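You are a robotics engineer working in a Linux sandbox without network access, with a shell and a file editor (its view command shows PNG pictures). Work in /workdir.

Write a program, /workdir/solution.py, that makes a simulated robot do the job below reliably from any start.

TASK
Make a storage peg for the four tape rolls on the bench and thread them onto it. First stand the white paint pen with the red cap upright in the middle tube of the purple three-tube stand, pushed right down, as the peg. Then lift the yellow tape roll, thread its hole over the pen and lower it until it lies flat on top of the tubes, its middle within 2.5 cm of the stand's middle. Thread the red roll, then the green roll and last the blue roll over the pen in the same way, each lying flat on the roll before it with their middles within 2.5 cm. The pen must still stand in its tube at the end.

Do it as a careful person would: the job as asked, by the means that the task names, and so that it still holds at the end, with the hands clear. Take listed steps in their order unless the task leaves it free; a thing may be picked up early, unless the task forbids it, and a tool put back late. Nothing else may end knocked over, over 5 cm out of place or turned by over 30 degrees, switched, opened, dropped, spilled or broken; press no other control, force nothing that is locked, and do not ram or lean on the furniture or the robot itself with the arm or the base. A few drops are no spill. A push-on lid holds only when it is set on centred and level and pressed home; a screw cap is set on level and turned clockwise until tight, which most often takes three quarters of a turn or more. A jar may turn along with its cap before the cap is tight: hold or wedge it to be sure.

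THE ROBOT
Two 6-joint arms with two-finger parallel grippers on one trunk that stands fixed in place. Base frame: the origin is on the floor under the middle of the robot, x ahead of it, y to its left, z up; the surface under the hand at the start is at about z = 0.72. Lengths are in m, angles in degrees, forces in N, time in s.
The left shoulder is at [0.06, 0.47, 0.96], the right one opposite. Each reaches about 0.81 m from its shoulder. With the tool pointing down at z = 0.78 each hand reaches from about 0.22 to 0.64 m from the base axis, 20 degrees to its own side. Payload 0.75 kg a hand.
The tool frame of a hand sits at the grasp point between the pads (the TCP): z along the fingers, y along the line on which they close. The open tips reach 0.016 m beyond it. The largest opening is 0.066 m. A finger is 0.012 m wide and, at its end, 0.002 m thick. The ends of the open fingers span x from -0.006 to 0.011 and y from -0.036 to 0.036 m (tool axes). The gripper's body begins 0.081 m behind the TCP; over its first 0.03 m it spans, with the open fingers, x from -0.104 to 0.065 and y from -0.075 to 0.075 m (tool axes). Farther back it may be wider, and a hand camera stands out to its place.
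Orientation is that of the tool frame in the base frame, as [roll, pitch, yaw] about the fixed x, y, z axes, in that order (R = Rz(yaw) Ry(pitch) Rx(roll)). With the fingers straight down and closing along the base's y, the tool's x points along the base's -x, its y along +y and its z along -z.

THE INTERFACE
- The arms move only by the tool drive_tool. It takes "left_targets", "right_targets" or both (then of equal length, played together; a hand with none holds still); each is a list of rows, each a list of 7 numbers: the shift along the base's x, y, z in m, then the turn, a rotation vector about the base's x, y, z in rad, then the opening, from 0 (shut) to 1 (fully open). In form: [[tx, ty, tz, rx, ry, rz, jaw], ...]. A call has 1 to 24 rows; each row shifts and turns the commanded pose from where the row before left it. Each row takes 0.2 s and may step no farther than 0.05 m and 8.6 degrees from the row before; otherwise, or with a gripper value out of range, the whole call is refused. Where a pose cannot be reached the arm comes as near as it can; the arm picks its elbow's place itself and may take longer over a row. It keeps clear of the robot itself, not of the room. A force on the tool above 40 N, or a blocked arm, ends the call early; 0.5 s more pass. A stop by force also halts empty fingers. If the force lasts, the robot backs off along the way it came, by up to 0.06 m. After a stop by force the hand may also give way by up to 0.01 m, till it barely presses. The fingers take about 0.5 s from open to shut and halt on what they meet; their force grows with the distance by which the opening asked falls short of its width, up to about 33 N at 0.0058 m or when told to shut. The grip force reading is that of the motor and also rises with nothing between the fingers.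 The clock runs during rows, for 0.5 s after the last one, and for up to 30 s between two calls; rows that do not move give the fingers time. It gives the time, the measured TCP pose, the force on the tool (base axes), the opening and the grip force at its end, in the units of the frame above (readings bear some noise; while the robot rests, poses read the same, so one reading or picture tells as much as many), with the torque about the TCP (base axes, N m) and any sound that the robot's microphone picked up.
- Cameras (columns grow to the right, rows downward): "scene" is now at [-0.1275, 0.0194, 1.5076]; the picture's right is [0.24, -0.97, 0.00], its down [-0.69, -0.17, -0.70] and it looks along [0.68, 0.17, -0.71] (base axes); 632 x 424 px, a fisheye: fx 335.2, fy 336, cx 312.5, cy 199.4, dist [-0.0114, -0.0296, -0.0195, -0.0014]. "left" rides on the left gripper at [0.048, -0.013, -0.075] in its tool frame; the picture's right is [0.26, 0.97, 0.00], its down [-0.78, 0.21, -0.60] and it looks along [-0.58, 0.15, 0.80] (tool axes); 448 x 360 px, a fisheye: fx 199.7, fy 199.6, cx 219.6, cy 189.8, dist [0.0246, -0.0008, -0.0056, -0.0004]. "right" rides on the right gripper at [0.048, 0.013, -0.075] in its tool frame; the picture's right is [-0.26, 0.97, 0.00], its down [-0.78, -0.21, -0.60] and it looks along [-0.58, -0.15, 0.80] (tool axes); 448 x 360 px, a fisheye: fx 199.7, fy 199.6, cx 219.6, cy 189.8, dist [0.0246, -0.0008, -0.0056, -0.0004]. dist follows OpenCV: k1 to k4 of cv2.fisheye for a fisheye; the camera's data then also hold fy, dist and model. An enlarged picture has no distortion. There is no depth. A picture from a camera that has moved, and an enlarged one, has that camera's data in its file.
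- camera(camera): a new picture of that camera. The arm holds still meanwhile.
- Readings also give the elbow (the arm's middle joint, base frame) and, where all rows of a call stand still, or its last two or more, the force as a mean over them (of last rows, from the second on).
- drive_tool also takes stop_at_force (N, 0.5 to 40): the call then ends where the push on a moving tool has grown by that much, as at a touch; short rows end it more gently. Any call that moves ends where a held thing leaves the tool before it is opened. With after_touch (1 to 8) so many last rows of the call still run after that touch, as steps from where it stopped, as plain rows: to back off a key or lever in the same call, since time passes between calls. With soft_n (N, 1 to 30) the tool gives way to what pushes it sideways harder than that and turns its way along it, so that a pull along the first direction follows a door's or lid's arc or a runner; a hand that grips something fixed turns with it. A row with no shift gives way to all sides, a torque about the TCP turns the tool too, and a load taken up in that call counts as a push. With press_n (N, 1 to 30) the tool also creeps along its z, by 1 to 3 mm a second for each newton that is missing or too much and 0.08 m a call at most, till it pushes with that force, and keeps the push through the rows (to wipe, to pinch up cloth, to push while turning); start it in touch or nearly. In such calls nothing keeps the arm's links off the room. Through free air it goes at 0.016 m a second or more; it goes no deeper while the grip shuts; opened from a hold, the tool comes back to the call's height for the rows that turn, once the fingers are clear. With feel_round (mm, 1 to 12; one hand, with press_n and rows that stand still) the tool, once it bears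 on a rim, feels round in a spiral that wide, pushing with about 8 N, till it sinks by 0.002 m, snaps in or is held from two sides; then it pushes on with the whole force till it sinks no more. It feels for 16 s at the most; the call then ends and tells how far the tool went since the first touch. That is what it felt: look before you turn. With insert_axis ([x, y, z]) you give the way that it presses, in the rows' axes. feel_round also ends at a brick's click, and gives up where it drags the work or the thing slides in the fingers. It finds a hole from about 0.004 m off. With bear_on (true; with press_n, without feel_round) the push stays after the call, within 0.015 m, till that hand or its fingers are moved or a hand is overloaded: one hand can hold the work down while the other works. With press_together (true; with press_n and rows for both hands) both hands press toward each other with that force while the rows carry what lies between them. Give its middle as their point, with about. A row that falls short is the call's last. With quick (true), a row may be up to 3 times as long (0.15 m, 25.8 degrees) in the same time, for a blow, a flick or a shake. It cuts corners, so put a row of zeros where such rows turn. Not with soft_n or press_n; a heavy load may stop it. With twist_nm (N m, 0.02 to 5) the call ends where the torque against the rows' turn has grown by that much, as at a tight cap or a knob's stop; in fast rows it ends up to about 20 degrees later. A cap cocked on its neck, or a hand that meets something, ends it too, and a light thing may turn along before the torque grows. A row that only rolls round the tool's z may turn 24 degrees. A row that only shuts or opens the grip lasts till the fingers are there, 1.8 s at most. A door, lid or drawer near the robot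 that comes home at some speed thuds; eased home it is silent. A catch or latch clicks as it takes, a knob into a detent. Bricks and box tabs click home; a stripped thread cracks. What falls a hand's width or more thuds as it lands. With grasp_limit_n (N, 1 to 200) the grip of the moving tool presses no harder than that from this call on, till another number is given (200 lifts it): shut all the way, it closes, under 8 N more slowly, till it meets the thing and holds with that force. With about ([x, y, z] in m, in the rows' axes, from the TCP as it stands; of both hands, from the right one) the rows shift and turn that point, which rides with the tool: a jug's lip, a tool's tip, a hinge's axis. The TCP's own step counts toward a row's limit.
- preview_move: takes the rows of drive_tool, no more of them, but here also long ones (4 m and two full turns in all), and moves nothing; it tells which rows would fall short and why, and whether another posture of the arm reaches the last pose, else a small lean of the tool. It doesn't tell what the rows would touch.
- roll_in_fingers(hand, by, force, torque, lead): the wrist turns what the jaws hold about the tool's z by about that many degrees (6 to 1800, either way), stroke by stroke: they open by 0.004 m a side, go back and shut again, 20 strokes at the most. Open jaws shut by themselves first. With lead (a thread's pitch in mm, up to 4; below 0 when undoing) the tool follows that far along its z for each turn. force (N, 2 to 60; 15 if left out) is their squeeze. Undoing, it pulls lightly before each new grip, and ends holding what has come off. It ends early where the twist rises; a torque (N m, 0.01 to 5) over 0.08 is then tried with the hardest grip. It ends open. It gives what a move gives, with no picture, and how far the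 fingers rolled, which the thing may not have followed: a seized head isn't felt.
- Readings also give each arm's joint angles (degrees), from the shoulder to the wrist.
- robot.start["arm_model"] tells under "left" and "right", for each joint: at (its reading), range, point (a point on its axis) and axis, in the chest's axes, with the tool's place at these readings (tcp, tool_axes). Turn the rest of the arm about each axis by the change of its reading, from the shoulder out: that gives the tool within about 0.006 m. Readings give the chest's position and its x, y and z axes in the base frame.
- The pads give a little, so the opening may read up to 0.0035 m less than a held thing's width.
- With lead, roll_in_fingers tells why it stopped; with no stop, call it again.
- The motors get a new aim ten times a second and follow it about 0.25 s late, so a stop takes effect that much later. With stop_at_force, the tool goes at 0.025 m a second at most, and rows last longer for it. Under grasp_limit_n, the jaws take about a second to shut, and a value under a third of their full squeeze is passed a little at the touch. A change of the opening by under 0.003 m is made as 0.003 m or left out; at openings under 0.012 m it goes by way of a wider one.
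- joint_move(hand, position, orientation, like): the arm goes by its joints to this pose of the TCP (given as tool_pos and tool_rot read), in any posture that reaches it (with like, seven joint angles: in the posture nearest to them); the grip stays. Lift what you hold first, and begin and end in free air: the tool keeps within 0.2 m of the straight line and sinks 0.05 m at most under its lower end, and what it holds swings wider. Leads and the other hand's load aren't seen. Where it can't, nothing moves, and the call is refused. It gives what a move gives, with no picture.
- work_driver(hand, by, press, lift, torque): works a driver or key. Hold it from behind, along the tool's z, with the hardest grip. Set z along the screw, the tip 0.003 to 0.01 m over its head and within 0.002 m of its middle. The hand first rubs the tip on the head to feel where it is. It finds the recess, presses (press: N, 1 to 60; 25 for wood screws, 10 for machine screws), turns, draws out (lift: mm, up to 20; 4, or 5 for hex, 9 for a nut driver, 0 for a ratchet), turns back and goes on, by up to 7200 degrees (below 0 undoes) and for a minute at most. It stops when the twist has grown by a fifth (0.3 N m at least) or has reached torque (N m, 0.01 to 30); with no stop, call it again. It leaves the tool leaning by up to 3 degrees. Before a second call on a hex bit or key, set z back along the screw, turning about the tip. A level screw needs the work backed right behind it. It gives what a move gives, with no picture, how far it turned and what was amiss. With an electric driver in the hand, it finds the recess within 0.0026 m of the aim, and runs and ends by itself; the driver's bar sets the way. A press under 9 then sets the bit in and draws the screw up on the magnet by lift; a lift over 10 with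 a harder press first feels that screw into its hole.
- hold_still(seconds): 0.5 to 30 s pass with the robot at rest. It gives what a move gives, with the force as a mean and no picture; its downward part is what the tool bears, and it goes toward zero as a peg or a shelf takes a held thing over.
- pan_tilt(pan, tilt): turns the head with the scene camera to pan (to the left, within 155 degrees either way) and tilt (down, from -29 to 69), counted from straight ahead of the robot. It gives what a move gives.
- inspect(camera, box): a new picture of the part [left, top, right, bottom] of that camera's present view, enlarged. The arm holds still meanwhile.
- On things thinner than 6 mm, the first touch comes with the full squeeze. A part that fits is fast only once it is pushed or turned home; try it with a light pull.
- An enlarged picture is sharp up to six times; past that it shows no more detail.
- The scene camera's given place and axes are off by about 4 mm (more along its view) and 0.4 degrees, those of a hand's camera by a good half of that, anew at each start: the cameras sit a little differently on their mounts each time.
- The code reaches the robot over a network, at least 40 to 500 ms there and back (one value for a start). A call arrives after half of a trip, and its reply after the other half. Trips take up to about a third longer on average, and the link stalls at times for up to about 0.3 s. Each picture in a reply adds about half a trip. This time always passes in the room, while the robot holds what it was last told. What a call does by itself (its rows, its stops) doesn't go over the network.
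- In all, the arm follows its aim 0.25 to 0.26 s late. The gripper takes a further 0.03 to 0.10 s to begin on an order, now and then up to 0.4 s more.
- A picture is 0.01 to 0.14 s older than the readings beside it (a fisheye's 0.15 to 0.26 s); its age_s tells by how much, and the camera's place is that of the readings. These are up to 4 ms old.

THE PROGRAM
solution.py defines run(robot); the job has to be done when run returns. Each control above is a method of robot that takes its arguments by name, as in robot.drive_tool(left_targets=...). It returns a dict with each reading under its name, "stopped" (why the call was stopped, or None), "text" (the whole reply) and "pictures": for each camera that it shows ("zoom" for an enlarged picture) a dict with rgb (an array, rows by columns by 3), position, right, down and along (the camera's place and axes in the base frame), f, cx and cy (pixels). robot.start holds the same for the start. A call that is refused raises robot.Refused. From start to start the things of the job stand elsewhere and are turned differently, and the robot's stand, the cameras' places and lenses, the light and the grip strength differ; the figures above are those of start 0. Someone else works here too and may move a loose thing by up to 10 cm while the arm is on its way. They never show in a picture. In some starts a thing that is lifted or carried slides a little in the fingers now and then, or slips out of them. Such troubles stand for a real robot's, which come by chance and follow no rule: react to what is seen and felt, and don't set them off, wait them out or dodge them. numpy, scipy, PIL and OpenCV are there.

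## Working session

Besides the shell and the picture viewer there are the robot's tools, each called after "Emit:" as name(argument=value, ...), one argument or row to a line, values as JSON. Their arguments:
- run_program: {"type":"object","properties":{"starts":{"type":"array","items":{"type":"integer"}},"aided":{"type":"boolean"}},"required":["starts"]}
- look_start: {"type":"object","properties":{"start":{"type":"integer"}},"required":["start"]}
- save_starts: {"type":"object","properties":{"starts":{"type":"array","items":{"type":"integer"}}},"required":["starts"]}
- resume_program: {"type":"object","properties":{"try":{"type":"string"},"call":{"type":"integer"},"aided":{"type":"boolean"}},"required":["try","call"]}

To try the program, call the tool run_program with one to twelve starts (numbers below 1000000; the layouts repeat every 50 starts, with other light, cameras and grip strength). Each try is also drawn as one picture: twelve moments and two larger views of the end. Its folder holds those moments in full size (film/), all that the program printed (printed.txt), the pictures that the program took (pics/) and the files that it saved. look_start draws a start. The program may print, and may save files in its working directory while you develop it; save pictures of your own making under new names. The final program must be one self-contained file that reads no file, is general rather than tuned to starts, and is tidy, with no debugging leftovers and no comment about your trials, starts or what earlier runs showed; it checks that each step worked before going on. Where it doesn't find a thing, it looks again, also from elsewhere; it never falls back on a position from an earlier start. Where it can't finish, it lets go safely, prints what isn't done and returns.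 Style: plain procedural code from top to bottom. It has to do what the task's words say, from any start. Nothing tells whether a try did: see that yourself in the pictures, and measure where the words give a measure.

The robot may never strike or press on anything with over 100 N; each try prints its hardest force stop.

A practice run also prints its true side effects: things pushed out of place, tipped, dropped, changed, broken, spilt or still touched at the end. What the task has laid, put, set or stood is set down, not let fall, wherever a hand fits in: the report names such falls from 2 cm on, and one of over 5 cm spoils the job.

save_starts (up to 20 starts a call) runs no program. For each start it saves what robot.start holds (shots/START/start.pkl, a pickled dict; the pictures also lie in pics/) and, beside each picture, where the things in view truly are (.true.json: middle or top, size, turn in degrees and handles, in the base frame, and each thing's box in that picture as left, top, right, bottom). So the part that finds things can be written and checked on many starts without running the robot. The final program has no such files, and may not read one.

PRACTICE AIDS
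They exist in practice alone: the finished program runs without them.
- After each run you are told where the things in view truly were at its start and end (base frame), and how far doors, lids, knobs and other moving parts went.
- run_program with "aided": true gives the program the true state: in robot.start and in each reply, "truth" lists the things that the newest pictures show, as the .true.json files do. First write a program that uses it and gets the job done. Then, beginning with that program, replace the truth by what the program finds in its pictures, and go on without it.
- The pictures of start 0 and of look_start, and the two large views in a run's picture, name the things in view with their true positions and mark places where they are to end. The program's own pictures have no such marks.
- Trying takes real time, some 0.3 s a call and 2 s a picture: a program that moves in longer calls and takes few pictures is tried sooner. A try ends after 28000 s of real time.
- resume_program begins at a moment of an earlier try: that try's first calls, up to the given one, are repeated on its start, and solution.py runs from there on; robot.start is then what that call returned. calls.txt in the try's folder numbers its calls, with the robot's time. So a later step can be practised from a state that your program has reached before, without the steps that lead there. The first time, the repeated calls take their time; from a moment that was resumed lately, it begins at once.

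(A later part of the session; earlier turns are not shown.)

```bash
cd /workdir && ls && wc -l core.py dbg.py && sed -n 1,330p core.py
```

```text
aik.py
base.py
cal.pkl
col.py
core.py
core_v0.py
core_v1.py
core_v2.py
dbg.py
exp1.py
exp2.py
exp3.py
exp4.py
exp5.py
exp6.py
kin.py
lib0.py
m.png
m_pen.png
m_stand.png
mont.py
mov0.py
pics
pl.sh
runs
shots
solution.py
start0
summ.py
t1.py
t10.py
t11.py
t12.py
t2.py
t3.py
t4.py
t5.py
t6.py
t7.py
t8.py
t9.py
view.py
vis0.py
  895 core.py
   90 dbg.py
  985 total
"""Stand the paint pen in the stand's middle tube and thread the four tape rolls onto it.

Poses are 4 x 4 matrices in the base frame. Things are measured by fitting their outlines to
enlarged pictures. A hand is steered onto a thing by its own camera; what it holds is steered
to its place by the other hand's camera and the scene camera, both lined up on the stand.
"""
import cv2
import numpy as np
from numpy.linalg import inv, norm
from scipy.spatial.transform import Rotation

BENCH = 0.72
UP = np.array([0.0, 0.0, 1.0])
SIDE = {"left": -1, "right": 1}
OTHER = {"left": "right", "right": "left"}
FULL_OPENING, NARROW_OPENING = 0.066, 0.034
CARRY_HEIGHT = 0.92
# The front and the top of the robot's own deck.
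DECK_FRONT, DECK_TOP = 0.186, 0.835
# Cross-sections of the gripper: z in the tool frame, and its extent toward +x, -x and each y.
GRIPPER_SECTIONS = [(0.016, 0.008, 0.006, 0.021), (-0.025, 0.011, 0.008, 0.024),
                    (-0.045, 0.016, 0.015, 0.031), (-0.068, 0.057, 0.018, 0.035),
                    (-0.082, 0.057, 0.025, 0.07), (-0.1, 0.05, 0.1, 0.07),
                    (-0.12, 0.04, 0.106, 0.06), (-0.14, 0.035, 0.1, 0.05), (-0.17, 0.035, 0.04, 0.04)]
GRIPPER = np.array([[(front if np.cos(a) > 0 else back) * np.cos(a), side * np.sin(a), z]
                    for z, front, back, side in GRIPPER_SECTIONS for a in np.arange(12) * np.pi / 6])

# Rolls in their order: outer radius, outer radius of the card core, height. Origin in the middle.
ROLLS = {"yellow": (0.045, 0.035, 0.02), "red": (0.045, 0.035, 0.02),
         "green": (0.045, 0.035, 0.02), "blue": (0.048, 0.0375, 0.012)}
# The stand has its origin under its middle and its tubes along y.
TUBE_TOP, TUBE_FLOOR, TUBE_PITCH = 0.048, 0.008, 0.05
# The pen has its origin at its foot and z toward the cap.
PEN_LENGTH, PEN_RADIUS, PEN_GRIP = 0.1355, 0.0081, 0.07
# Lowest hue, highest hue and lowest saturation of each colour.
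COLOURS = {"yellow": (41, 70, 0.4), "red": (-18, 14, 0.4), "green": (85, 155, 0.25),
           "blue": (205, 243, 0.35), "purple": (246, 295, 0.33)}

reading = {}  # the newest readings of the robot
way = {}      # for each hand, the way in which each joint turned last
jaw = {}      # for each hand, the opening asked last
views = {}    # for each camera, a whole picture; a hand camera's pose is that in its tool frame
known = {}    # for the stand and each loose thing, the pose at which it was seen last
placed = {}   # for each thing that is in its place, its pose in the stand's frame


# ---------------------------------------------------------------- poses

def frame(position=(0, 0, 0), axes=np.eye(3)):
    pose = np.eye(4)
    pose[:3, :3], pose[:3, 3] = axes, position
    return pose


def turn(vector):
    return Rotation.from_rotvec(vector).as_matrix()


def yawed(degrees):
    return turn(np.radians(degrees) * UP)


def unit(vector):
    return vector / max(norm(vector), 1e-12)


def carry(pose, points):
    return np.asarray(points) @ pose[:3, :3].T + pose[:3, 3]


def between(a, b):
    """The shift and the turn, both in base axes, that lead from pose a to pose b."""
    return np.r_[b[:3, 3] - a[:3, 3], Rotation.from_matrix(b[:3, :3] @ a[:3, :3].T).as_rotvec()]


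def moved(pose, step):
    return frame(pose[:3, 3] + step[:3], turn(step[3:]) @ pose[:3, :3])


def raised(pose, height):
    return frame(height * UP) @ pose


def tilt_of(pose):
    return np.degrees(np.arccos(np.clip(pose[2, 2], -1, 1)))


def upright(pose):
    """The pose's axes after the smallest turn that brings its z upward."""
    return turn(unit(np.cross(pose[:3, 2], UP)) * np.radians(tilt_of(pose))) @ pose[:3, :3]


def pointing(heading, lean):
    """Tool axes with the fingers leaning from straight down toward a heading, camera below."""
    return yawed(heading) @ turn([0, np.radians(180 - lean), 0])


# ---------------------------------------------------------------- arms

def shoulder(hand):
    return np.array([0.06, -0.47 * SIDE[hand], 0.96])


def joints(hand, pose):
    """The six joint angles for a tool pose (as for a right arm) and the arm's stretch."""
    wrist = carry(pose, [0, 0, -0.2]) - shoulder(hand)
    upper, fore, kink, stretch = np.hypot(0.0595, 0.3), 0.3, np.arctan2(0.0595, 0.3), norm(wrist)
    at_shoulder, at_elbow = np.arccos(np.clip(
        [(upper**2 + stretch**2 - fore**2) / (2 * upper * stretch),
         (upper**2 + fore**2 - stretch**2) / (2 * upper * fore)], -1, 1))
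    base = np.arctan2(wrist[1], wrist[0])
    lift = np.arctan2(norm(wrist[:2]), wrist[2]) - at_shoulder - kink
    elbow = np.pi - at_elbow + kink
    rest = Rotation.from_euler("ZY", [base, lift + elbow]).as_matrix().T @ pose[:3, :3]
    wrist_angles = [np.arctan2(rest[1, 2], rest[0, 2]), np.arccos(np.clip(rest[2, 2], -1, 1)),
                    np.arctan2(rest[2, 1], -rest[2, 0])]
    return np.degrees([base, lift, elbow, *wrist_angles]), stretch


def pose_at(hand, angles):
    upper = Rotation.from_euler("ZY", angles[:2], degrees=True)
    fore = upper * Rotation.from_euler("Y", angles[2], degrees=True)
    tool = fore * Rotation.from_euler("ZYZ", angles[3:], degrees=True)
    reach = upper.apply([0.0595, 0, 0.3]) + fore.apply(0.3 * UP) + tool.apply(0.2 * UP)
    return frame(shoulder(hand) + reach, tool.as_matrix())


def strain(hand, pose):
    """How awkward a tool pose is; from 100 on the arm cannot take it."""
    angles, stretch = joints(hand, pose)
    wrist = carry(pose, [0, 0, -0.2])
    nearness = np.array([(stretch - 0.52) / 0.078, (0.3 - stretch) / 0.12, (40 - angles[4]) / 26,
                         (angles[4] - 90) / 30, (abs(angles[3]) - 80) / 80,
                         (abs(angles[5]) - 130) / 36, (angles[1] - 55) / 12,
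                         (0.2 - norm(wrist[:2])) / 0.1])
    effort = (stretch / 0.6) ** 2 + (angles[3] / 150) ** 2
    return effort + np.sum(np.maximum(nearness, 0) ** 2) + 100 * np.any(nearness > 1)


def tool_pose(hand):
    axes = Rotation.from_euler("xyz", reading[hand + "_tool_rot"], degrees=True).as_matrix()
    return frame(reading[hand + "_tool_pos"], axes)


def aim_for(hand, pose):
    """The command that holds the tool at a pose: friction makes each joint trail its aim."""
    angles, stretch = joints(hand, pose)
    return pose_at(hand, angles + way[hand] * [0.1, 3.7 * stretch**2, 0.4, 0.2, 0.2, 0.1])


def drive(robot, hand, rows, **options):
    """Play rows of shifts and turns; False if the robot stopped early."""
    for first in range(0, len(rows), 24):
        targets = [[*map(float, row), jaw[hand]] for row in rows[first:first + 24]]
        try:
            reading.update(robot.drive_tool(**{hand + "_targets": targets}, **options))
        except robot.Refused:
            return False
        if reading["stopped"]:
            return False
    return True


def follow(robot, hand, path):
    """Lead the tool from where it is through a list of poses."""
    angles, aim, rows = joints(hand, tool_pose(hand))[0], aim_for(hand, tool_pose(hand)), []
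    for pose in path:
        before, angles = angles, joints(hand, pose)[0]
        way[hand] = np.where(abs(angles - before) > 0.06, np.sign(angles - before), way[hand])
        step, aim = between(aim, aim_for(hand, pose)), aim_for(hand, pose)
        parts = 1 + int(max(norm(step[:3]) / 0.049, norm(step[3:]) / 0.148))
        rows += [step / parts] * parts
    return drive(robot, hand, rows)


def line(start, goal, pace):
    step = between(start, goal)
    count = 1 + int(max(norm(step[:3]) / pace, norm(step[3:]) / 0.1))
    return [moved(start, step * (i + 1) / count) for i in range(count)]


def arc(hand, start, goal, pace):
    """A path on which the joints turn evenly while the tool's height changes evenly too."""
    a, b = joints(hand, start)[0], joints(hand, goal)[0]
    count = 1 + int(max(norm(between(start, goal)[:3]) / pace, max(abs(b - a)) / (200 * pace)))
    shares = np.arange(1, count + 1) / count
    path = [pose_at(hand, a + share * (b - a)) for share in shares]
    heights = start[2, 3] + shares * (goal[2, 3] - start[2, 3])
    return [raised(pose, height - pose[2, 3]) for pose, height in zip(path, heights)]


def move(robot, hand, goal, pace=0.02):
    return follow(robot, hand, line(tool_pose(hand), goal, pace))


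def settle(robot, hand, goal, pace=0.008, across=0.0015, down=0.002):
    """Move in a line, and correct until the readings are within the given distances."""
    for _ in range(4):
        if not move(robot, hand, goal, pace):
            return False
        miss = between(tool_pose(hand), goal)
        if norm(miss[:2]) < across and abs(miss[2]) < down:
            break
    return True


def touch_down(robot, hand, lowest, force):
    """Let the tool creep down till it bears on something or has sunk to a height; then ease off."""
    start = tool_pose(hand)
    for count in range(7):
        before = tool_pose(hand)[2, 3]
        if not drive(robot, hand, [np.zeros(6)] * 5, press_n=force, insert_axis=[0, 0, -1]):
            return False
        bottom = tool_pose(hand)[2, 3]
        if bottom < lowest or (count and before - bottom < 0.001):
            break
    way[hand] = np.sign(joints(hand, raised(start, -0.01))[0] - joints(hand, start)[0])
    for _ in range(4):
        if tool_pose(hand)[2, 3] < bottom + 0.0004:
            move(robot, hand, raised(tool_pose(hand), 0.0015))
    return True


def set_opening(robot, hand, width):
    jaw[hand] = float(min(width / FULL_OPENING, 1))
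    return drive(robot, hand, [np.zeros(6)] * 2)


def holding(hand):
    return jaw[hand] == 0 and 0.003 < reading[hand + "_gripper_width"] < 0.022


def at_height(pose, height):
    return raised(pose, max(height - pose[2, 3], 0))


def travel(robot, hand, goal, pace=0.04, height=CARRY_HEIGHT):
    """Go straight up, and then across to above a goal, clear of the things on the bench."""
    start = at_height(tool_pose(hand), height)
    rise = line(tool_pose(hand), start, pace / 2) if tool_pose(hand)[2, 3] < height - 0.01 else []
    return follow(robot, hand, rise + arc(hand, start, at_height(goal, height), pace))


def park(robot, hand):
    """Take a hand up and to its own side, out of the way and out of the scene camera's view."""
    goal = frame([0.33, -0.48 * SIDE[hand], 0.98], pointing(15 * SIDE[hand], 10))
    if norm(between(tool_pose(hand), goal)[:3]) > 0.05:
        travel(robot, hand, goal)


# ---------------------------------------------------------------- pictures

def picture(data):
    axes = np.c_[data["right"], data["down"], data["along"]]
    return {"rgb": np.asarray(data["rgb"], np.float32), "dist": data.get("dist"),
            "pose": frame(data["position"], Rotation.from_matrix(axes).as_matrix()),
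            "f": np.array([data["f"], data.get("fy", data["f"])]),
            "centre": np.array([data["cx"], data["cy"]])}


def project(pic, points):
    local = carry(inv(pic["pose"]), np.atleast_2d(points))
    if pic["dist"] is None:
        return pic["centre"] + pic["f"] * local[:, :2] / np.maximum(local[:, 2:], 0.01)
    radius = norm(local[:, :2], axis=1, keepdims=True) + 1e-12
    angle = np.arctan2(radius, local[:, 2:])
    bent = angle * np.polyval([*pic["dist"][::-1], 1], angle**2)
    return pic["centre"] + pic["f"] * local[:, :2] * bent / radius


def whole_view(robot, camera):
    pic = picture(robot.camera(camera=camera)["pictures"][camera])
    mount = pic["pose"] if camera == "scene" else inv(tool_pose(camera)) @ pic["pose"]
    views[camera] = {**pic, "pose": mount}
    return pic


def close_view(robot, camera, things, margin=14):
    """An enlarged picture of some things, given by name and pose; None if they are out of view."""
    view = dict(views[camera])
    if camera != "scene":
        view["pose"] = tool_pose(camera) @ view["pose"]
    points = np.vstack([carry(pose, outline) for name, pose in things.items()
                        for _, _, outline in outlines(name, pose, view)])
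    pixels, size = project(view, points), view["rgb"].shape[1::-1]
    low, high = np.clip([pixels.min(0) - margin, pixels.max(0) + margin], 0, size).astype(int)
    if min(high - low) < 24:
        return None
    try:
        reply = robot.inspect(camera=camera, box=[*low.tolist(), *high.tolist()])
    except robot.Refused:
        return None
    return picture(reply["pictures"]["zoom"])


def top_view(pic):
    """A whole picture, redrawn as if its camera looked straight down on the bench."""
    eye, scale = pic["pose"][:3, 3], 400
    rows, columns = np.mgrid[:280, :640]
    points = np.c_[0.8 - rows.ravel() / scale, 0.8 - columns.ravel() / scale,
                   np.full(rows.size, BENCH)]
    pixels = project(pic, points).reshape(280, 640, 2).astype(np.float32)
    return {"rgb": cv2.remap(pic["rgb"], pixels, None, cv2.INTER_LINEAR), "dist": None,
            "pose": frame(eye, [[0, -1, 0], [-1, 0, 0], [0, 0, -1]]),
            "f": np.full(2, scale * (eye[2] - BENCH)), "centre": scale * (0.8 - eye[1::-1])}


def colour_mask(pic, colour):
    if colour not in pic:
        hue, saturation, value = cv2.split(cv2.cvtColor(
            cv2.GaussianBlur(pic["rgb"] / 255, (0, 0), 0.7), cv2.COLOR_RGB2HSV))
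        low, high, least = COLOURS[colour]
        pic[colour] = np.float32(((hue - low) % 360 < high - low) & (saturation > least)
                                 & (saturation * value > 0.06))
    return pic[colour]


# ---------------------------------------------------------------- outlines of the things

def circle(radius, z, y=0):
    angles = np.linspace(0, 2 * np.pi, 40, endpoint=False)
    return np.c_[radius * np.cos(angles), y + radius * np.sin(angles), np.full(40, z)]


def cylinder(eye, radius, low, high, y=0, faces=(True, True)):
    """The outline of a cylinder along z as seen from eye, with or without its two end faces."""
    half = np.arccos(min(1, radius / np.hypot(eye[0], eye[1] - y)))
    near, far = np.linspace(-half, half, 24), np.linspace(-half, half - 2 * np.pi, 24)
    lower = far if faces[0] and eye[2] < low else near
    upper = far if faces[1] and eye[2] > high else near
```

```bash
cd /workdir && sed -n 330,640p core.py
```

```text
    upper = far if faces[1] and eye[2] > high else near
    angles = np.r_[lower, upper[::-1]] + np.arctan2(eye[1] - y, eye[0])
    return np.c_[radius * np.cos(angles), y + radius * np.sin(angles), np.repeat([low, high], 24)]


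def plate(eye):
    """The outline of the stand's foot, a slab with rounded edges, as seen from eye."""
    ball = np.vstack([circle(np.cos(a), np.sin(a))[::4] for a in np.linspace(-1.5, 1.5, 7)])
    points = np.vstack([[x, y, z] + 0.0023 * ball for x in (-0.0324, 0.0324)
                        for y in (-0.0724, 0.0724) for z in (0.0023, 0.0053)])
    shadow = (points - eye)[:, :2] / (points - eye)[:, 2:]
    return points[cv2.convexHull(np.float32(1000 * shadow), returnPoints=False)[:, 0]]


def outlines(name, pose, pic):
    """A thing's outlines in its own frame: colour (None: any edge), whether a hole, points.

    The first has the thing's colour; those of another colour belong to what covers the thing.
    """
    eye = carry(inv(pose), pic["pose"][:3, 3])
    if name == "stand":
        places = (-TUBE_PITCH, 0, TUBE_PITCH)
        tubes = [("purple", False, cylinder(eye, 0.0154, TUBE_FLOOR, TUBE_TOP, y)) for y in places]
        mouths = [(None, True, circle(0.011, TUBE_TOP, y)) for y in places]
        covers = [(roll, False, carry(placed[roll], outlines(roll, pose @ placed[roll], pic)[0][2]))
                  for roll in ROLLS if roll in placed]
        return [("purple", False, plate(eye))] + tubes + mouths + covers
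    if name in ("pen", "cap"):
        cap = ("red", False, cylinder(eye, 0.0086, 0.096, PEN_LENGTH, faces=(False, True)))
        band = ("red", False, cylinder(eye, PEN_RADIUS, 0.0775, 0.086, faces=(False, False)))
        barrel = (None, False, cylinder(eye, PEN_RADIUS, 0, 0.0775, faces=(True, False)))
        return [cap] if name == "cap" else [cap, band, barrel]
    radius, core, height = ROLLS[name]
    return [(name, False, cylinder(eye, radius, -height / 2, height / 2)),
            (name, True, circle(core, np.sign(eye[2]) * height / 2))]


def silhouette(parts, pose, pic, corner, size):
    """Where the colour of a thing with these outlines should show in a window of the picture."""
    image = np.zeros(size[::-1], np.float32)
    for colour, hole, outline in parts:
        if colour:
            pixels = np.clip(project(pic, carry(pose, outline)) - corner, -5000, 5000)
            cv2.fillPoly(image, [np.int32(pixels.round())], float(colour == parts[0][0] and not hole))
    return image


def matches(name, pose, pic, count=1):
    """The best shifts of a thing across a picture, by its colour: a list of (score, pose)."""
    parts = outlines(name, pose, pic)
    colour, _, main = parts[0]
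    pixels = np.vstack([project(pic, carry(pose, outline)) for _, _, outline in parts])
    depth = carry(inv(pic["pose"]) @ pose, main.mean(0))[2]
    rim = 1 + int(0.009 * pic["f"][0] / max(depth, 0.05))
    corner = np.maximum(pixels.min(0), -200).astype(int) - rim
    size = np.maximum(np.minimum(pixels.max(0), 850).astype(int) + rim - corner, 8)
    shape = silhouette(parts, pose, pic, corner, size)
    near, far = (cv2.dilate(shape, np.ones((2 * width + 1,) * 2)) for width in (rim // 3, rim))
    shape -= far - near
    mask = np.pad(colour_mask(pic, colour), [(size[1] // 2,) * 2, (size[0] // 2,) * 2])
    scores = cv2.matchTemplate(mask, shape, cv2.TM_CCORR) / max((shape > 0).sum(), 1)
    found = []
    for _ in range(count):
        _, score, _, place = cv2.minMaxLoc(scores)
        shift = (place - size // 2 - corner) * depth / pic["f"]
        found.append((score, frame(pic["pose"][:3, :2] @ shift) @ pose))
        cv2.circle(scores, place, 4 * rim, -1, -1)
    return found


def sample(image, pixels):
    return cv2.remap(image, np.float32(pixels), None, cv2.INTER_LINEAR,
                     borderMode=cv2.BORDER_REPLICATE)


def edges(name, pose, pic, reach):
    """Look across the outlines, reach pixels each way, for their edges in the picture.

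    Gives points of the thing, the normals and pixels of their edges, and how many were sought.
    """
    size = np.array(pic["rgb"].shape[1::-1])
    parts = outlines(name, pose, pic)
    shape = silhouette(parts, pose, pic, 0, size)
    steps = np.arange(-reach - 3, reach + 3.1, 0.5)
    found, sought = [], 0
    for colour, hole, outline in parts:
        if colour != parts[0][0] and (colour or reach > 10):
            continue
        outline = np.vstack([outline, outline[:1]])
        trace = project(pic, carry(pose, outline))
        along = np.r_[0, np.cumsum(norm(np.diff(trace, axis=0), axis=1))]
        spots = np.linspace(0, along[-1] - 1, int(np.clip(along[-1] / 5, 12, 150)), endpoint=False)
        points, ahead = (np.stack([np.interp(spots + lead, along, c) for c in outline.T], 1)
                         for lead in (0, 1))
        pixels = project(pic, carry(pose, points))
        outward = np.sign(cv2.contourArea(np.float32(trace), True)) * (-1 if hole else 1)
        normals = (project(pic, carry(pose, ahead)) - pixels)[:, ::-1] * [outward, -outward]
        normals /= norm(normals, axis=1, keepdims=True) + 1e-12
        lines = pixels[:, None] + steps[:, None] * normals[:, None]
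        colours = sample(pic["rgb"], lines)
        within, without = sample(shape, [pixels - 2 * normals, pixels + 3 * normals]) > 0.5
        if colour:
            inside = sample(colour_mask(pic, colour), lines) > 0.5
            hits = inside[:, 3:-7] & inside[:, 5:-5] & ~inside[:, 6:-4] & ~inside[:, 8:-2]
            open_edge = within & ~without
        else:
            change = colours[:, 7:-3] - colours[:, 4:-6]
            contrast = norm(change, axis=2) + 2 * abs(change[..., 0] - change[..., 2])
            hits = contrast >= np.maximum(contrast.max(1, keepdims=True), 12)
            open_edge = within | (not hole)
        nearest = np.where(hits, abs(steps[5:-5]), np.inf).argmin(1) + 5
        window = nearest[:, None] + np.arange(-4, 5)
        slope = np.take_along_axis(norm(np.diff(colours, axis=1), axis=2) ** 2, window, 1) + 1e-6
        seen = pixels + np.average(steps[window] + 0.25, 1, slope)[:, None] * normals
        good = open_edge & hits.any(1) & np.all((seen > 2) & (seen < size - 3), axis=1)
        found.append(np.c_[points, normals, seen][good])
        sought += open_edge.sum()
    found = np.vstack(found)
    return found[:, :3], found[:, 3:5], found[:, 5:], sought


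def misfits(pose, pics, found):
    return np.concatenate([np.sum((project(pic, carry(pose, points)) - seen) * normals, axis=1)
                           for pic, (points, normals, seen, _) in zip(pics, found)])


def fit(name, guess, pics, shift=0.02, tilt=0.1, yaw=0.3, reaches=(30, 20, 12, 8, 5, 3)):
    """Fit a thing's pose to pictures; shift, tilt and yaw tell how far off the guess may be.

    Gives the pose and the share of the outlines that the pictures bear out.
    """
    trust = np.array([shift] * 3 + [tilt, tilt, yaw]) ** -2.0
    pose = guess
    for reach in reaches:
        found = [edges(name, pose, pic, reach) for pic in pics]
        for sharpness in (4, 6, 8):
            errors, scale = misfits(pose, pics, found), max(0.7, reach / sharpness)
            slopes = np.stack([(misfits(moved(pose, 1e-5 * step), pics, found) - errors) / 1e-5
                               for step in np.eye(6)], 1)
            weighted = slopes.T / (2 * scale * (1 + (errors / scale) ** 2)) ** 2
            pose = moved(pose, -np.linalg.solve(weighted @ slopes + np.diag(trust),
                                                weighted @ errors + trust * between(guess, pose)))
    return pose, np.sum(abs(misfits(pose, pics, found)) < 1.5) / max(sum(f[3] for f in found), 1)


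def locate(name, guess, pics, least, **limits):
    """A thing's pose in pictures that may show it some way off a guess; None if it is not there.

    Least is the share of its outlines that has to show.
    """
    pics = [pic for pic in pics if pic is not None]
    if not pics:
        return None
    starts = [guess] + [matches(name, guess, pic)[0][1] for pic in pics]
    pose, share = max((fit(name, start, pics, **limits) for start in starts), key=lambda r: r[1])
    return pose if share >= least else None


# ---------------------------------------------------------------- finding things

def lying(name, heading, x=0.4, y=0):
    """The pose of a thing that lies on the bench with its middle at x, y, turned to a heading."""
    if name == "pen":
        middle = frame([x, y, BENCH + PEN_RADIUS], yawed(heading) @ turn([0, -np.pi / 2, 0]))
        return middle @ frame(-PEN_LENGTH / 2 * UP)
    return frame([x, y, BENCH + (ROLLS[name][2] / 2 if name in ROLLS else 0)], yawed(heading))


def barrel_shows(pose, pic):
    """The share of the pen's barrel that is whiter than the bench on both sides of it."""
    points = [[0, y, z] for y in (0, -0.018, 0.018) for z in np.linspace(0.008, 0.068, 10)]
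    colours = sample(pic["rgb"], project(pic, carry(pose, points)).reshape(3, 10, 2))
    tint = np.ptp(colours, axis=2) / (colours.max(2) + 1)
    blue = colours[..., 2] / (colours[..., 0] + 1)
    return np.mean((tint[0] < 0.2) & (blue[0] > blue[1:].max(0) + 0.02))


def candidates(name, top):
    """The likeliest poses of a thing in a top view of the bench, the best first."""
    headings = {"pen": range(0, 360, 5), "stand": range(-90, 90, 10)}.get(name, [0])
    scored = [(score * (barrel_shows(pose, top) if name == "pen" else 1), pose)
              for heading in headings for score, pose in matches(name, lying(name, heading), top, 6)]
    poses = []
    for score, pose in sorted(scored, key=lambda match: -match[0]):
        if score > 0.2 and all(norm(between(pose, other)[:3]) > 0.05 for other in poses):
            poses.append(pose)
    return poses[:3]


def search(robot, name, camera):
    """Look over the bench for a thing and check the likeliest places in enlarged pictures."""
    top = top_view(whole_view(robot, camera))
    for other in ROLLS:
        score, pose = matches(other, lying(other, 0), top)[0]
        if camera == "scene" and other not in (name, *known, *placed) and score > 0.5:
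            known[other] = pose
    for guess in candidates(name, top):
        pose = locate(name, guess, [close_view(robot, camera, {name: guess})], 0.45,
                      shift=0.01, tilt=0.01 if name == "stand" else 0.1)
        if pose is not None:
            known[name] = pose
            return True
    return False


def find(robot, name):
    """Search with the scene camera, and then with the hands' cameras from several places."""
    if search(robot, name, "scene"):
        return True
    for x, y, lean in ((0.3, 0.1, -25), (0.42, 0.15, 0), (0.36, 0.42, -10)):
        for hand in ("right", "left"):
            jaw[hand] = 1.0
            travel(robot, hand, frame([x, -y * SIDE[hand], 0.93], pointing(20 * SIDE[hand], lean)))
            found = search(robot, name, hand)
            park(robot, hand)
            if found:
                return True
    return search(robot, name, "scene")


def stand_views(robot, hand, things):
    """Pictures of the stand and some things by the scene camera and a hand's camera.

    The stand's pose is taken anew from the first, and the hand camera's pose from the stand.
    """
    scene = close_view(robot, "scene", {"stand": known["stand"], **things})
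    stand = locate("stand", known["stand"], [scene], 0.5, tilt=0.003)
    if stand is not None:
        known["stand"] = stand
    elif not search(robot, "stand", "scene"):
        return []
    side = close_view(robot, hand, {"stand": known["stand"], **things})
    stand = locate("stand", known["stand"], [side], 0.5)
    if stand is None:
        return [scene]
    return [scene, {**side, "pose": known["stand"] @ inv(stand) @ side["pose"]}]


# ---------------------------------------------------------------- grips and places

def grip_on(name, lean, side):
    """The tool's pose in the frame of a thing that it holds.

    Side tells on which side a roll is held by its wall, or which way round the pen is held.
    """
    if name == "pen":
        axes = turn([0, np.pi / 2, 0]) @ pointing(0, lean) @ yawed(90 - 90 * side)
        tip = np.array([0.001 - PEN_RADIUS, 0, PEN_GRIP])
        return frame(tip - axes @ [0.011 if side * lean > 0 else -0.006, 0, 0.016], axes)
    radius, core, height = ROLLS[name]
    axes = pointing(0, lean)
    tip = np.array([0.2 * height * np.tan(np.radians(lean)), side * (radius + core - 0.005) / 2,
                    0.002 - height / 2])
    return frame(tip - axes @ [0.011 if lean > 0 else -0.006, 0, 0.016], axes)


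def seat(name):
    """Where a thing's origin is to end."""
    if name == "pen":
        return carry(known["stand"], TUBE_FLOOR * UP)
    heights = [size[2] for size in ROLLS.values()][:list(ROLLS).index(name) + 1]
    return carry(known["stand"], (TUBE_TOP + sum(heights) - heights[-1] / 2) * UP)


def over_stand(name):
    """Where a thing's origin waits, clear of the stand and the pen, before it is lowered."""
    height = TUBE_TOP + 0.035 if name == "pen" else TUBE_FLOOR + PEN_LENGTH + 0.04
    return carry(known["stand"], height * UP)


def lie_of(name, pose, heading):
    """A lying thing's frame for a grip: a roll's x to the heading, the pen's x upward."""
    side = unit(np.cross(pose[:3, 2], UP if name == "pen" else yawed(heading)[:, 0]))
    return frame(pose[:3, 3], np.c_[np.cross(side, pose[:3, 2]), side, pose[:3, 2]])


def hover(grasp, back, height):
    return raised(grasp @ frame(-back * UP), height)


def posts(name, pose):
    """A thing as a few upright posts: the middle of each one's top, and the radius of each."""
    if name == "stand":
        parts = [(carry(pose, [[0, y, TUBE_TOP] for y in (-0.045, 0, 0.045)]), [0.04] * 3)]
        parts += [posts(other, pose @ placed[other]) for other in placed]
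        return [np.concatenate(column) for column in zip(*parts)]
    if name == "pen":
        return carry(pose, np.outer(np.linspace(0.01, 0.13, 6), UP)) + PEN_RADIUS * UP, [0.013] * 6
    return carry(pose, [ROLLS[name][2] / 2 * UP]), ROLLS[name][:1]


def gap_to(points, names):
    """The least distance of some points from the named things."""
    gaps = [1.0]
    for tops, radii in (posts(name, known[name]) for name in names):
        apart = points[:, None] - tops
        gaps.append(np.maximum(norm(apart[..., :2], axis=2) - radii, apart[..., 2]).min())
    return min(gaps)


def trouble(hand, pose, names):
    """How awkward a tool pose is and how close to the deck and the named things; 100 is too much."""
    points = carry(pose, GRIPPER)
    deck = np.maximum(points[:, 0] - DECK_FRONT, points[:, 2] - DECK_TOP).min() - 0.008
    gap = min(deck, gap_to(points, names))
    beyond = np.max((points[:, 0] - pose[0, 3])[points[:, 2] < BENCH + 0.1], initial=0)
    return (strain(hand, pose) + (max(0.02 - gap, 0) / 0.012) ** 2 + 15 * (gap < 0)
            + 100 * (deck < 0) + (max(beyond - 0.04, 0) / 0.03) ** 2)


def on_stand(name, pose):
```

```bash
cd /workdir && sed -n 640,1000p core.py; echo ------; cat dbg.py
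```

```text
def on_stand(name, pose):
    """Whether a thing is in the middle tube or round the pen, however well it sits."""
    return norm((pose[:3, 3] - seat(name))[:2]) < 0.03 and pose[2, 3] > seat(name)[2] - 0.006


def best_pick(name, pose, hand, grip):
    """The trouble of taking a lying thing by a grip, and the heading at which it is least."""
    others = set(known) - {name, "stand" if on_stand(name, pose) else name}
    options = []
    for heading in [0] if name == "pen" else SIDE[hand] * np.arange(-40, 111, 10):
        grasp = lie_of(name, pose, heading) @ grip
        options.append((trouble(hand, grasp, others) + trouble(hand, hover(grasp, 0.03, 0.04), others)
                        + strain(hand, at_height(grasp, CARRY_HEIGHT))
                        + abs(heading - 50 * SIDE[hand]) / 100, heading))
    return min(options)


def best_put(name, hand, grip):
    """The trouble of bringing a held thing to its seat, and its axes with which it is least."""
    others = set(known) - {name, "stand"}
    facing = np.degrees(np.arctan2(grip[1, 2], grip[0, 2]))
    options = []
    for heading in np.arange(20, 111, 5):
        axes = yawed(SIDE[hand] * heading - facing)
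        options.append((trouble(hand, frame(seat(name), axes) @ grip, others)
                        + strain(hand, frame(over_stand(name), axes) @ grip)
                        + ((heading - 65) / 50) ** 2, axes))
    return min(options, key=lambda option: option[0])


def ways_to_seat(name):
    """Each hand and grip that can bring a thing to its seat: trouble, hand, grip, its axes there."""
    ways = []
    for hand in SIDE:
        for lean in (30, 35, 40) if name == "pen" else (40, 45, 50):
            for side in (1, -1) if name == "pen" else (-SIDE[hand],):
                grip = grip_on(name, lean, side)
                cost, axes = best_put(name, hand, grip)
                if cost < 100:
                    ways.append((cost + abs(lean - 40) / 10, hand, grip, axes))
    return ways


def plan(name, pose, ways):
    """The best way to take a thing from a pose to its seat: trouble, hand, grip, heading, axes."""
    options = [(np.inf, None, None, None, None)]
    for cost, hand, grip, axes in ways:
        more, heading = best_pick(name, pose, hand, grip)
        options.append((cost + more, hand, grip, heading, axes))
    return min(options, key=lambda option: option[0])


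def plan_shift(name, ways, limit):
    """A way to lay a thing where it can be taken well: hand, grip, heading and its new pose.

    None if all the ways are more trouble than the limit.
    """
    others = set(known) - {name}
    front = min(known[other][0, 3] for other in others)
    spots = [lying(name, heading, x, y) for x in np.arange(front + 0.01, known["stand"][0, 3], 0.025)
             for y in np.arange(-0.3, 0.31, 0.03)
             for heading in (range(-90, 91, 30) if name == "pen" else [0])]
    start = posts(name, known[name])[0].mean(0)
    options = []
    for spot in spots:
        points, radii = posts(name, spot)
        gap = gap_to(points * [1, 1, 0], others) - radii[0]
        if gap > 0.012 and points[:, 0].max() < known["stand"][0, 3] + 0.02:
            options.append((10 * norm(points.mean(0) - start) + (max(0.04 - gap, 0) / 0.015) ** 2, spot))
    picks = [(*best_pick(name, known[name], hand, grip), hand, grip) for hand in SIDE
             for grip in (grip_on(name, lean, side) for lean in (-15, 20) for side in (1, -1))]
    best = (limit, None)
    for cost, spot in sorted(options, key=lambda option: option[0]):
        if cost > best[0]:
            break
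        cost += plan(name, spot, ways)[0]
        for more, heading, hand, grip in picks:
            if cost + more < best[0]:
                put, turned = best_pick(name, spot, hand, grip)
                if cost + more + put < best[0]:
                    best = (cost + more + put, (hand, grip, heading, lie_of(name, spot, turned)))
    return best[1]


def watch(robot, hand):
    """Bring a hand's camera to where it sees the stand past its open fingers."""
    target = carry(known["stand"], 0.075 * UP)
    options = []
    for heading in SIDE[hand] * np.arange(50, 111, 10):
        axes = pointing(heading, 45)
        eye = target - 0.27 * axes @ unit(np.array([-0.06, -0.02 * SIDE[hand], 1]))
        goal = frame(eye - axes @ views[hand]["pose"][:3, 3], axes)
        options.append((strain(hand, goal) + ((abs(heading) - 70) / 50) ** 2, goal))
    goal = min(options, key=lambda option: option[0])[1]
    jaw[hand] = 1.0
    if norm(between(tool_pose(hand), goal)[:3]) > 0.03:
        travel(robot, hand, goal)


# ---------------------------------------------------------------- the steps

def let_go(robot, hand, opening):
    """Open the fingers and draw them up and out."""
    set_opening(robot, hand, opening)
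    move(robot, hand, hover(tool_pose(hand), 0.015, 0.045), 0.008)


def pick_up(robot, name, hand, grip, heading):
    """Close in on a lying thing by the hand's own camera and grip it."""
    pose = lie_of(name, known.pop(name), heading)
    jaw[hand] = 1.0
    if not travel(robot, hand, hover(pose @ grip, 0.04, 0)):
        return False
    for back, height, margin in ((0.04, 0.05, 45), (0.015, 0.025, 18)):
        if not settle(robot, hand, hover(pose @ grip, back, height), 0.02, 0.005, 0.006):
            return False
        pose = locate(name, pose, [close_view(robot, hand, {name: pose}, margin)], 0.45)
        if pose is None:
            return False
        pose = lie_of(name, pose, heading)
        if trouble(hand, pose @ grip, ()) >= 100:
            known[name] = pose
            return False
    set_opening(robot, hand, NARROW_OPENING)
    grasp = pose @ grip
    if (settle(robot, hand, raised(grasp, 0.012), 0.008, 0.003, 0.004)
            and touch_down(robot, hand, grasp[2, 3] - 0.006, 4)):
        set_opening(robot, hand, 0)
    if not holding(hand):
        let_go(robot, hand, NARROW_OPENING)
    return holding(hand)


def lay_down(robot, hand, goal, height):
    """Carry a held thing at a height to a tool pose at which it rests on the bench, and let go."""
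    if (travel(robot, hand, goal, 0.025, height)
            and settle(robot, hand, raised(goal, 0.018), 0.015, 0.004, 0.004)):
        touch_down(robot, hand, goal[2, 3] - 0.02, 4)
    let_go(robot, hand, NARROW_OPENING)


def shift_over(robot, name, hand, grip, heading, spot):
    """Lay a thing at another spot on the bench."""
    if pick_up(robot, name, hand, grip, heading):
        goal = spot @ grip
        lay_down(robot, hand, raised(goal, min(tool_pose(hand)[2, 3] - goal[2, 3], 0.012)),
                 CARRY_HEIGHT if placed else BENCH + 0.1)


def next_place(name, place):
    """Where the origin of a held thing may go next on its way down; None if it may touch down."""
    goal = seat(name)
    height, miss = place[2] - goal[2], norm((place - goal)[:2])
    if name == "pen":
        mouth = TUBE_TOP - TUBE_FLOOR
        if height < mouth - 0.005 and miss < 0.008:
            return None
        if miss < 0.0015 and mouth + 0.001 < height < mouth + 0.012:
            return goal + (mouth - 0.014) * UP
        return goal + (mouth + (0.006 if miss < 0.006 else 0.018)) * UP
    top = carry(known["stand"] @ placed["pen"], PEN_LENGTH * UP)
    if place[2] > top[2] and norm((place - top)[:2]) > 0.007:
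        return top + 0.035 * UP
    return None if miss < 0.004 and height < 0.015 else goal + 0.008 * UP


def lower(robot, name, hand, grip):
    """Steer a held thing down onto its seat, measuring it before each move."""
    touched = False
    for _ in range(14):
        watch(robot, OTHER[hand])
        guess = tool_pose(hand) @ inv(grip)
        pose = locate(name, guess, stand_views(robot, OTHER[hand], {name: guess}), 0.3, tilt=0.2)
        if pose is None or not holding(hand):
            return False
        grip = inv(pose) @ tool_pose(hand)
        offset = pose[:3, 3] - seat(name)
        if touched and offset[2] < 0.005 and norm(offset[:2]) < 0.008:
            return True
        place = next_place(name, pose[:3, 3])
        touched = place is None
        if touched:
            lowest = tool_pose(hand)[2, 3] - offset[2] - 0.004
            went = touch_down(robot, hand, lowest, 5 if name == "pen" else 2.5)
        else:
            goal = frame(place, upright(pose)) @ grip
            went = trouble(hand, goal, ()) < 100 and settle(robot, hand, goal, 0.007)
        if not went:
            return False
    return False


def bring(robot, name, hand, grip, axes):
    """Carry a held thing to its seat and let go of it there; failing that, put it back."""
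    source, goal = tool_pose(hand), frame(over_stand(name), axes) @ grip
    if travel(robot, hand, goal, 0.025, goal[2, 3]) and lower(robot, name, hand, grip):
        let_go(robot, hand, NARROW_OPENING if name == "pen" else reading[hand + "_gripper_width"] + 0.011)
        return True
    if holding(hand):
        lay_down(robot, hand, source, CARRY_HEIGHT)
    return False


def sits_well(robot, name, hand):
    """Look with a hand's camera and the scene camera whether a thing is in its place."""
    watch(robot, hand)
    pics = stand_views(robot, hand, {name: frame(seat(name)), "cap": frame(seat("pen"))})
    pose = locate(name, frame(seat(name)), pics, 0.45, tilt=0.2)
    if pose is None or not on_stand(name, pose):
        return False
    known[name] = pose
    if name != "pen":
        cap = locate("cap", known["stand"] @ placed["pen"], pics, 0.2, tilt=0.05)
        if cap is not None and on_stand("pen", cap):
            placed["pen"] = inv(known["stand"]) @ cap
    offset = pose[:3, 3] - seat(name)
    return (abs(offset[2]) < 0.004 and norm(offset[:2]) < 0.012
            and tilt_of(pose) < (11 if name == "pen" else 4))


def put_in_place(robot, name):
    """Take a thing to its seat, and try again until it is seen to sit well there."""
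    known.pop(name, None)
    for _ in range(8):
        if not (find(robot, "stand") and (name in known or find(robot, name))):
            return False
        ways = ways_to_seat(name)
        cost, hand, grip, heading, axes = plan(name, known[name], ways)
        shift = plan_shift(name, ways, min(cost, 100)) if cost > 15 else None
        done = False
        if shift is not None:
            shift_over(robot, name, *shift)
        elif cost < 100 and pick_up(robot, name, hand, grip, heading):
            set_down = bring(robot, name, hand, grip, axes)
            park(robot, hand)
            done = sits_well(robot, name, OTHER[hand]) and (set_down or name == "pen")
        for hand in SIDE:
            park(robot, hand)
        if done:
            return True
    return False


def run(robot):
    reading.update(robot.start)
    for hand in SIDE:
        way[hand], jaw[hand] = np.zeros(6), 1.0
        whole_view(robot, hand)
        park(robot, hand)
    reading.update(robot.pan_tilt(pan=3, tilt=54))
    for name in ("pen", *ROLLS):
        if not put_in_place(robot, name):
            print("Not done:", name)
            return
        placed[name] = inv(known["stand"]) @ known.pop(name)
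    print("Done.")
------


# ======== practice-only logging ========
import pickle as _pk, time as _time
np.set_printoptions(precision=1, suppress=True, linewidth=200)
_LOG=[]; _T={'truth':None,'n':0,'fits':[],'ev':[]}
def _truth(name):
    T=_T['truth'] or []
    if name in('pen','cap'):
        c=[t for t in T if t['name']=='paint pen cap' and abs(t['centre'][1])<0.5]; b=[t for t in T if t['name']=='paint pen' and abs(t['centre'][1])<0.5]
        return [(t['centre'],t['tilt']) for t in b+c]
    if name=='stand': return [t['top'] for t in T if 'well' in t['name']]
    return [(t['centre'],t['tilt']) for t in T if t['name']==('masking tape' if name=='blue' else 'tape roll')]
class _R:
    def __init__(s,r): s._r=r; s.start=r.start; s.Refused=r.Refused
    def __getattr__(s,k):
        f=getattr(s._r,k)
        def g(**kw):
            _T['n']+=1
            try: r=f(**kw)
            except s.Refused as e:
                print('REFUSED',k,e); _T['ev'].append(f'REFUSED#{_T["n"]}'); raise
            if r.get('truth'): _T['truth']=r['truth']
            if k=='drive_tool':
                h='left' if 'left_targets' in kw else 'right'
                print(f"   #{_T['n']} t{r['time_s']} {h[0]} n{len(kw[h+'_targets'])} p{r[h+'_tool_pos']} q{[round(x) for x in r[h+'_joint angles']]} F{r[h+'_contact_force']} w{r[h+'_gripper_width']}"+(' press' if 'press_n' in kw else '')+(f" STOP {r['stopped']}" if r['stopped'] else ''))
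                extra=[l for l in r['text'].split('\n') if not l.startswith(('left_','right_','time_s','chest','head')) and 'joints allow' not in l and 'stops so far' not in l]
                if extra: print('   TEXT',extra); _T['ev'].append(f'TEXT#{_T["n"]}')
                if r['stopped']: _T['ev'].append(f'STOP#{_T["n"]}')
            return r
        return g
_picture=picture
def picture(data):
    p=_picture(data); p['id']=_T['n']; return p
_SL={}
def _slim(p):
    if p['id'] not in _SL: _SL[p['id']]=cv2.imencode('.png',np.uint8(p['rgb']))[1]
    return {k:(_SL[p['id']] if k=='rgb' else np.copy(v) if k=='pose' else v) for k,v in p.items() if k not in COLOURS}
def _ps(T): return f"{np.round(T[:3,3]*1000,1)} ax{np.round(T[:3,2]*57.3,1)}"
_fit=fit
def fit(name,guess,pics,**kw):
    r=_fit(name,guess,pics,**kw); _T['fits'].append(r); return r
_locate=locate
def locate(name,guess,pics,least,**kw):
    _T['fits']=[]
    r=_locate(name,guess,pics,least,**kw)
    pics=[p for p in pics if p is not None]
    if not _T['fits']:
        print(' locate',name,'no pictures'); return r
    pose,sup=max(_T['fits'],key=lambda f:f[1])
    _LOG.append(dict(name=name,guess=guess,pose=pose,sup=sup,least=least,pics=[_slim(p) for p in pics],kw=kw,truth=_T['truth'],stand=known.get('stand'),placed=dict(placed)))
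    ids=[p['id'] for p in pics]; bad='' if r is not None else ' REJECTED'
    if r is None: _T['ev'].append(f'rej-{name}#{ids[0]}')
    if name!='stand' and (kw.get('tilt')==0.2 or name=='cap'):
        st=_truth('stand'); tr=_truth(name); n='pen' if name=='cap' else name
        s=f"MEASURE {ids} {name} sup {sup:.2f}{bad} off {(pose[:3,3]-seat(n))*1000} ax {pose[:2,2]*57.3} dguess {(pose[:3,3]-guess[:3,3])*1000}"
        if st and tr:
            base=np.array(st[0])+[0,0,seat(n)[2]-seat('pen')[2]]
            if n=='pen':
                z=0.0615 if name=='pen' else 0.115; t=tr[0 if name=='pen' else -1]
                s+=f" TRUE {(np.array(t[0])-base)*1000} tilt {t[1]} ERR {(carry(pose,[0,0,z])-seat(n)-np.array(t[0])+base)*1000}"
            else:
                t=min(tr,key=lambda t:norm(np.array(t[0])-base-(pose[:3,3]-seat(name)))); s+=f" tilt {t[1]} ERR {(pose[:3,3]-seat(n)-np.array(t[0])+base)*1000}"
        print(s)
    else: print(f" {ids} locate {name} sup {sup:.2f}{bad} {_ps(pose)} d{between(guess,pose)*[1000,1000,1000,57.3,57.3,57.3]}")
    return r
def _wrap(n):
    f=globals()[n]
    def g(*a,**k):
        args=[x for x in a if isinstance(x,(str,int,float,np.integer))]
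        print(f">{n} {args} call {_T['n']}")
        r=f(*a,**k)
        print(f"<{n} {r if not isinstance(r,(tuple,np.ndarray)) else [x if np.ndim(x)==0 else _ps(x) for x in r]}")
        if r is False or n in('shift_over','lay_down'): _T['ev'].append(f"{n}({args[0] if args else ''})#{_T['n']}")
        return r
    globals()[n]=g
for _n in ('pick_up','lower','put_in_place','find','lay_down','shift_over','plan_shift','sits_well','bring'):
    if _n in globals(): _wrap(_n)
_pick_up=pick_up
def pick_up(robot,name,hand,grip,heading):
    print('GRIP',name,hand,'z',grip[:3,2].round(2).tolist(),'x',grip[:3,0].round(2).tolist(),'heading',heading,'cost',round(best_pick(name,known[name],hand,grip)[0],1))
    return _pick_up(robot,name,hand,grip,heading)
_run=run
def run(robot):
    t0=_time.time()
    try: _run(_R(robot))
    finally:
        _pk.dump(_LOG,open('log.pkl','wb'))
        print('\n'.join(['.'*300]*6))
        print('EVENTS',list(placed),_T['ev'],'real',round(_time.time()-t0),'cpu',round(_time.process_time()))
```

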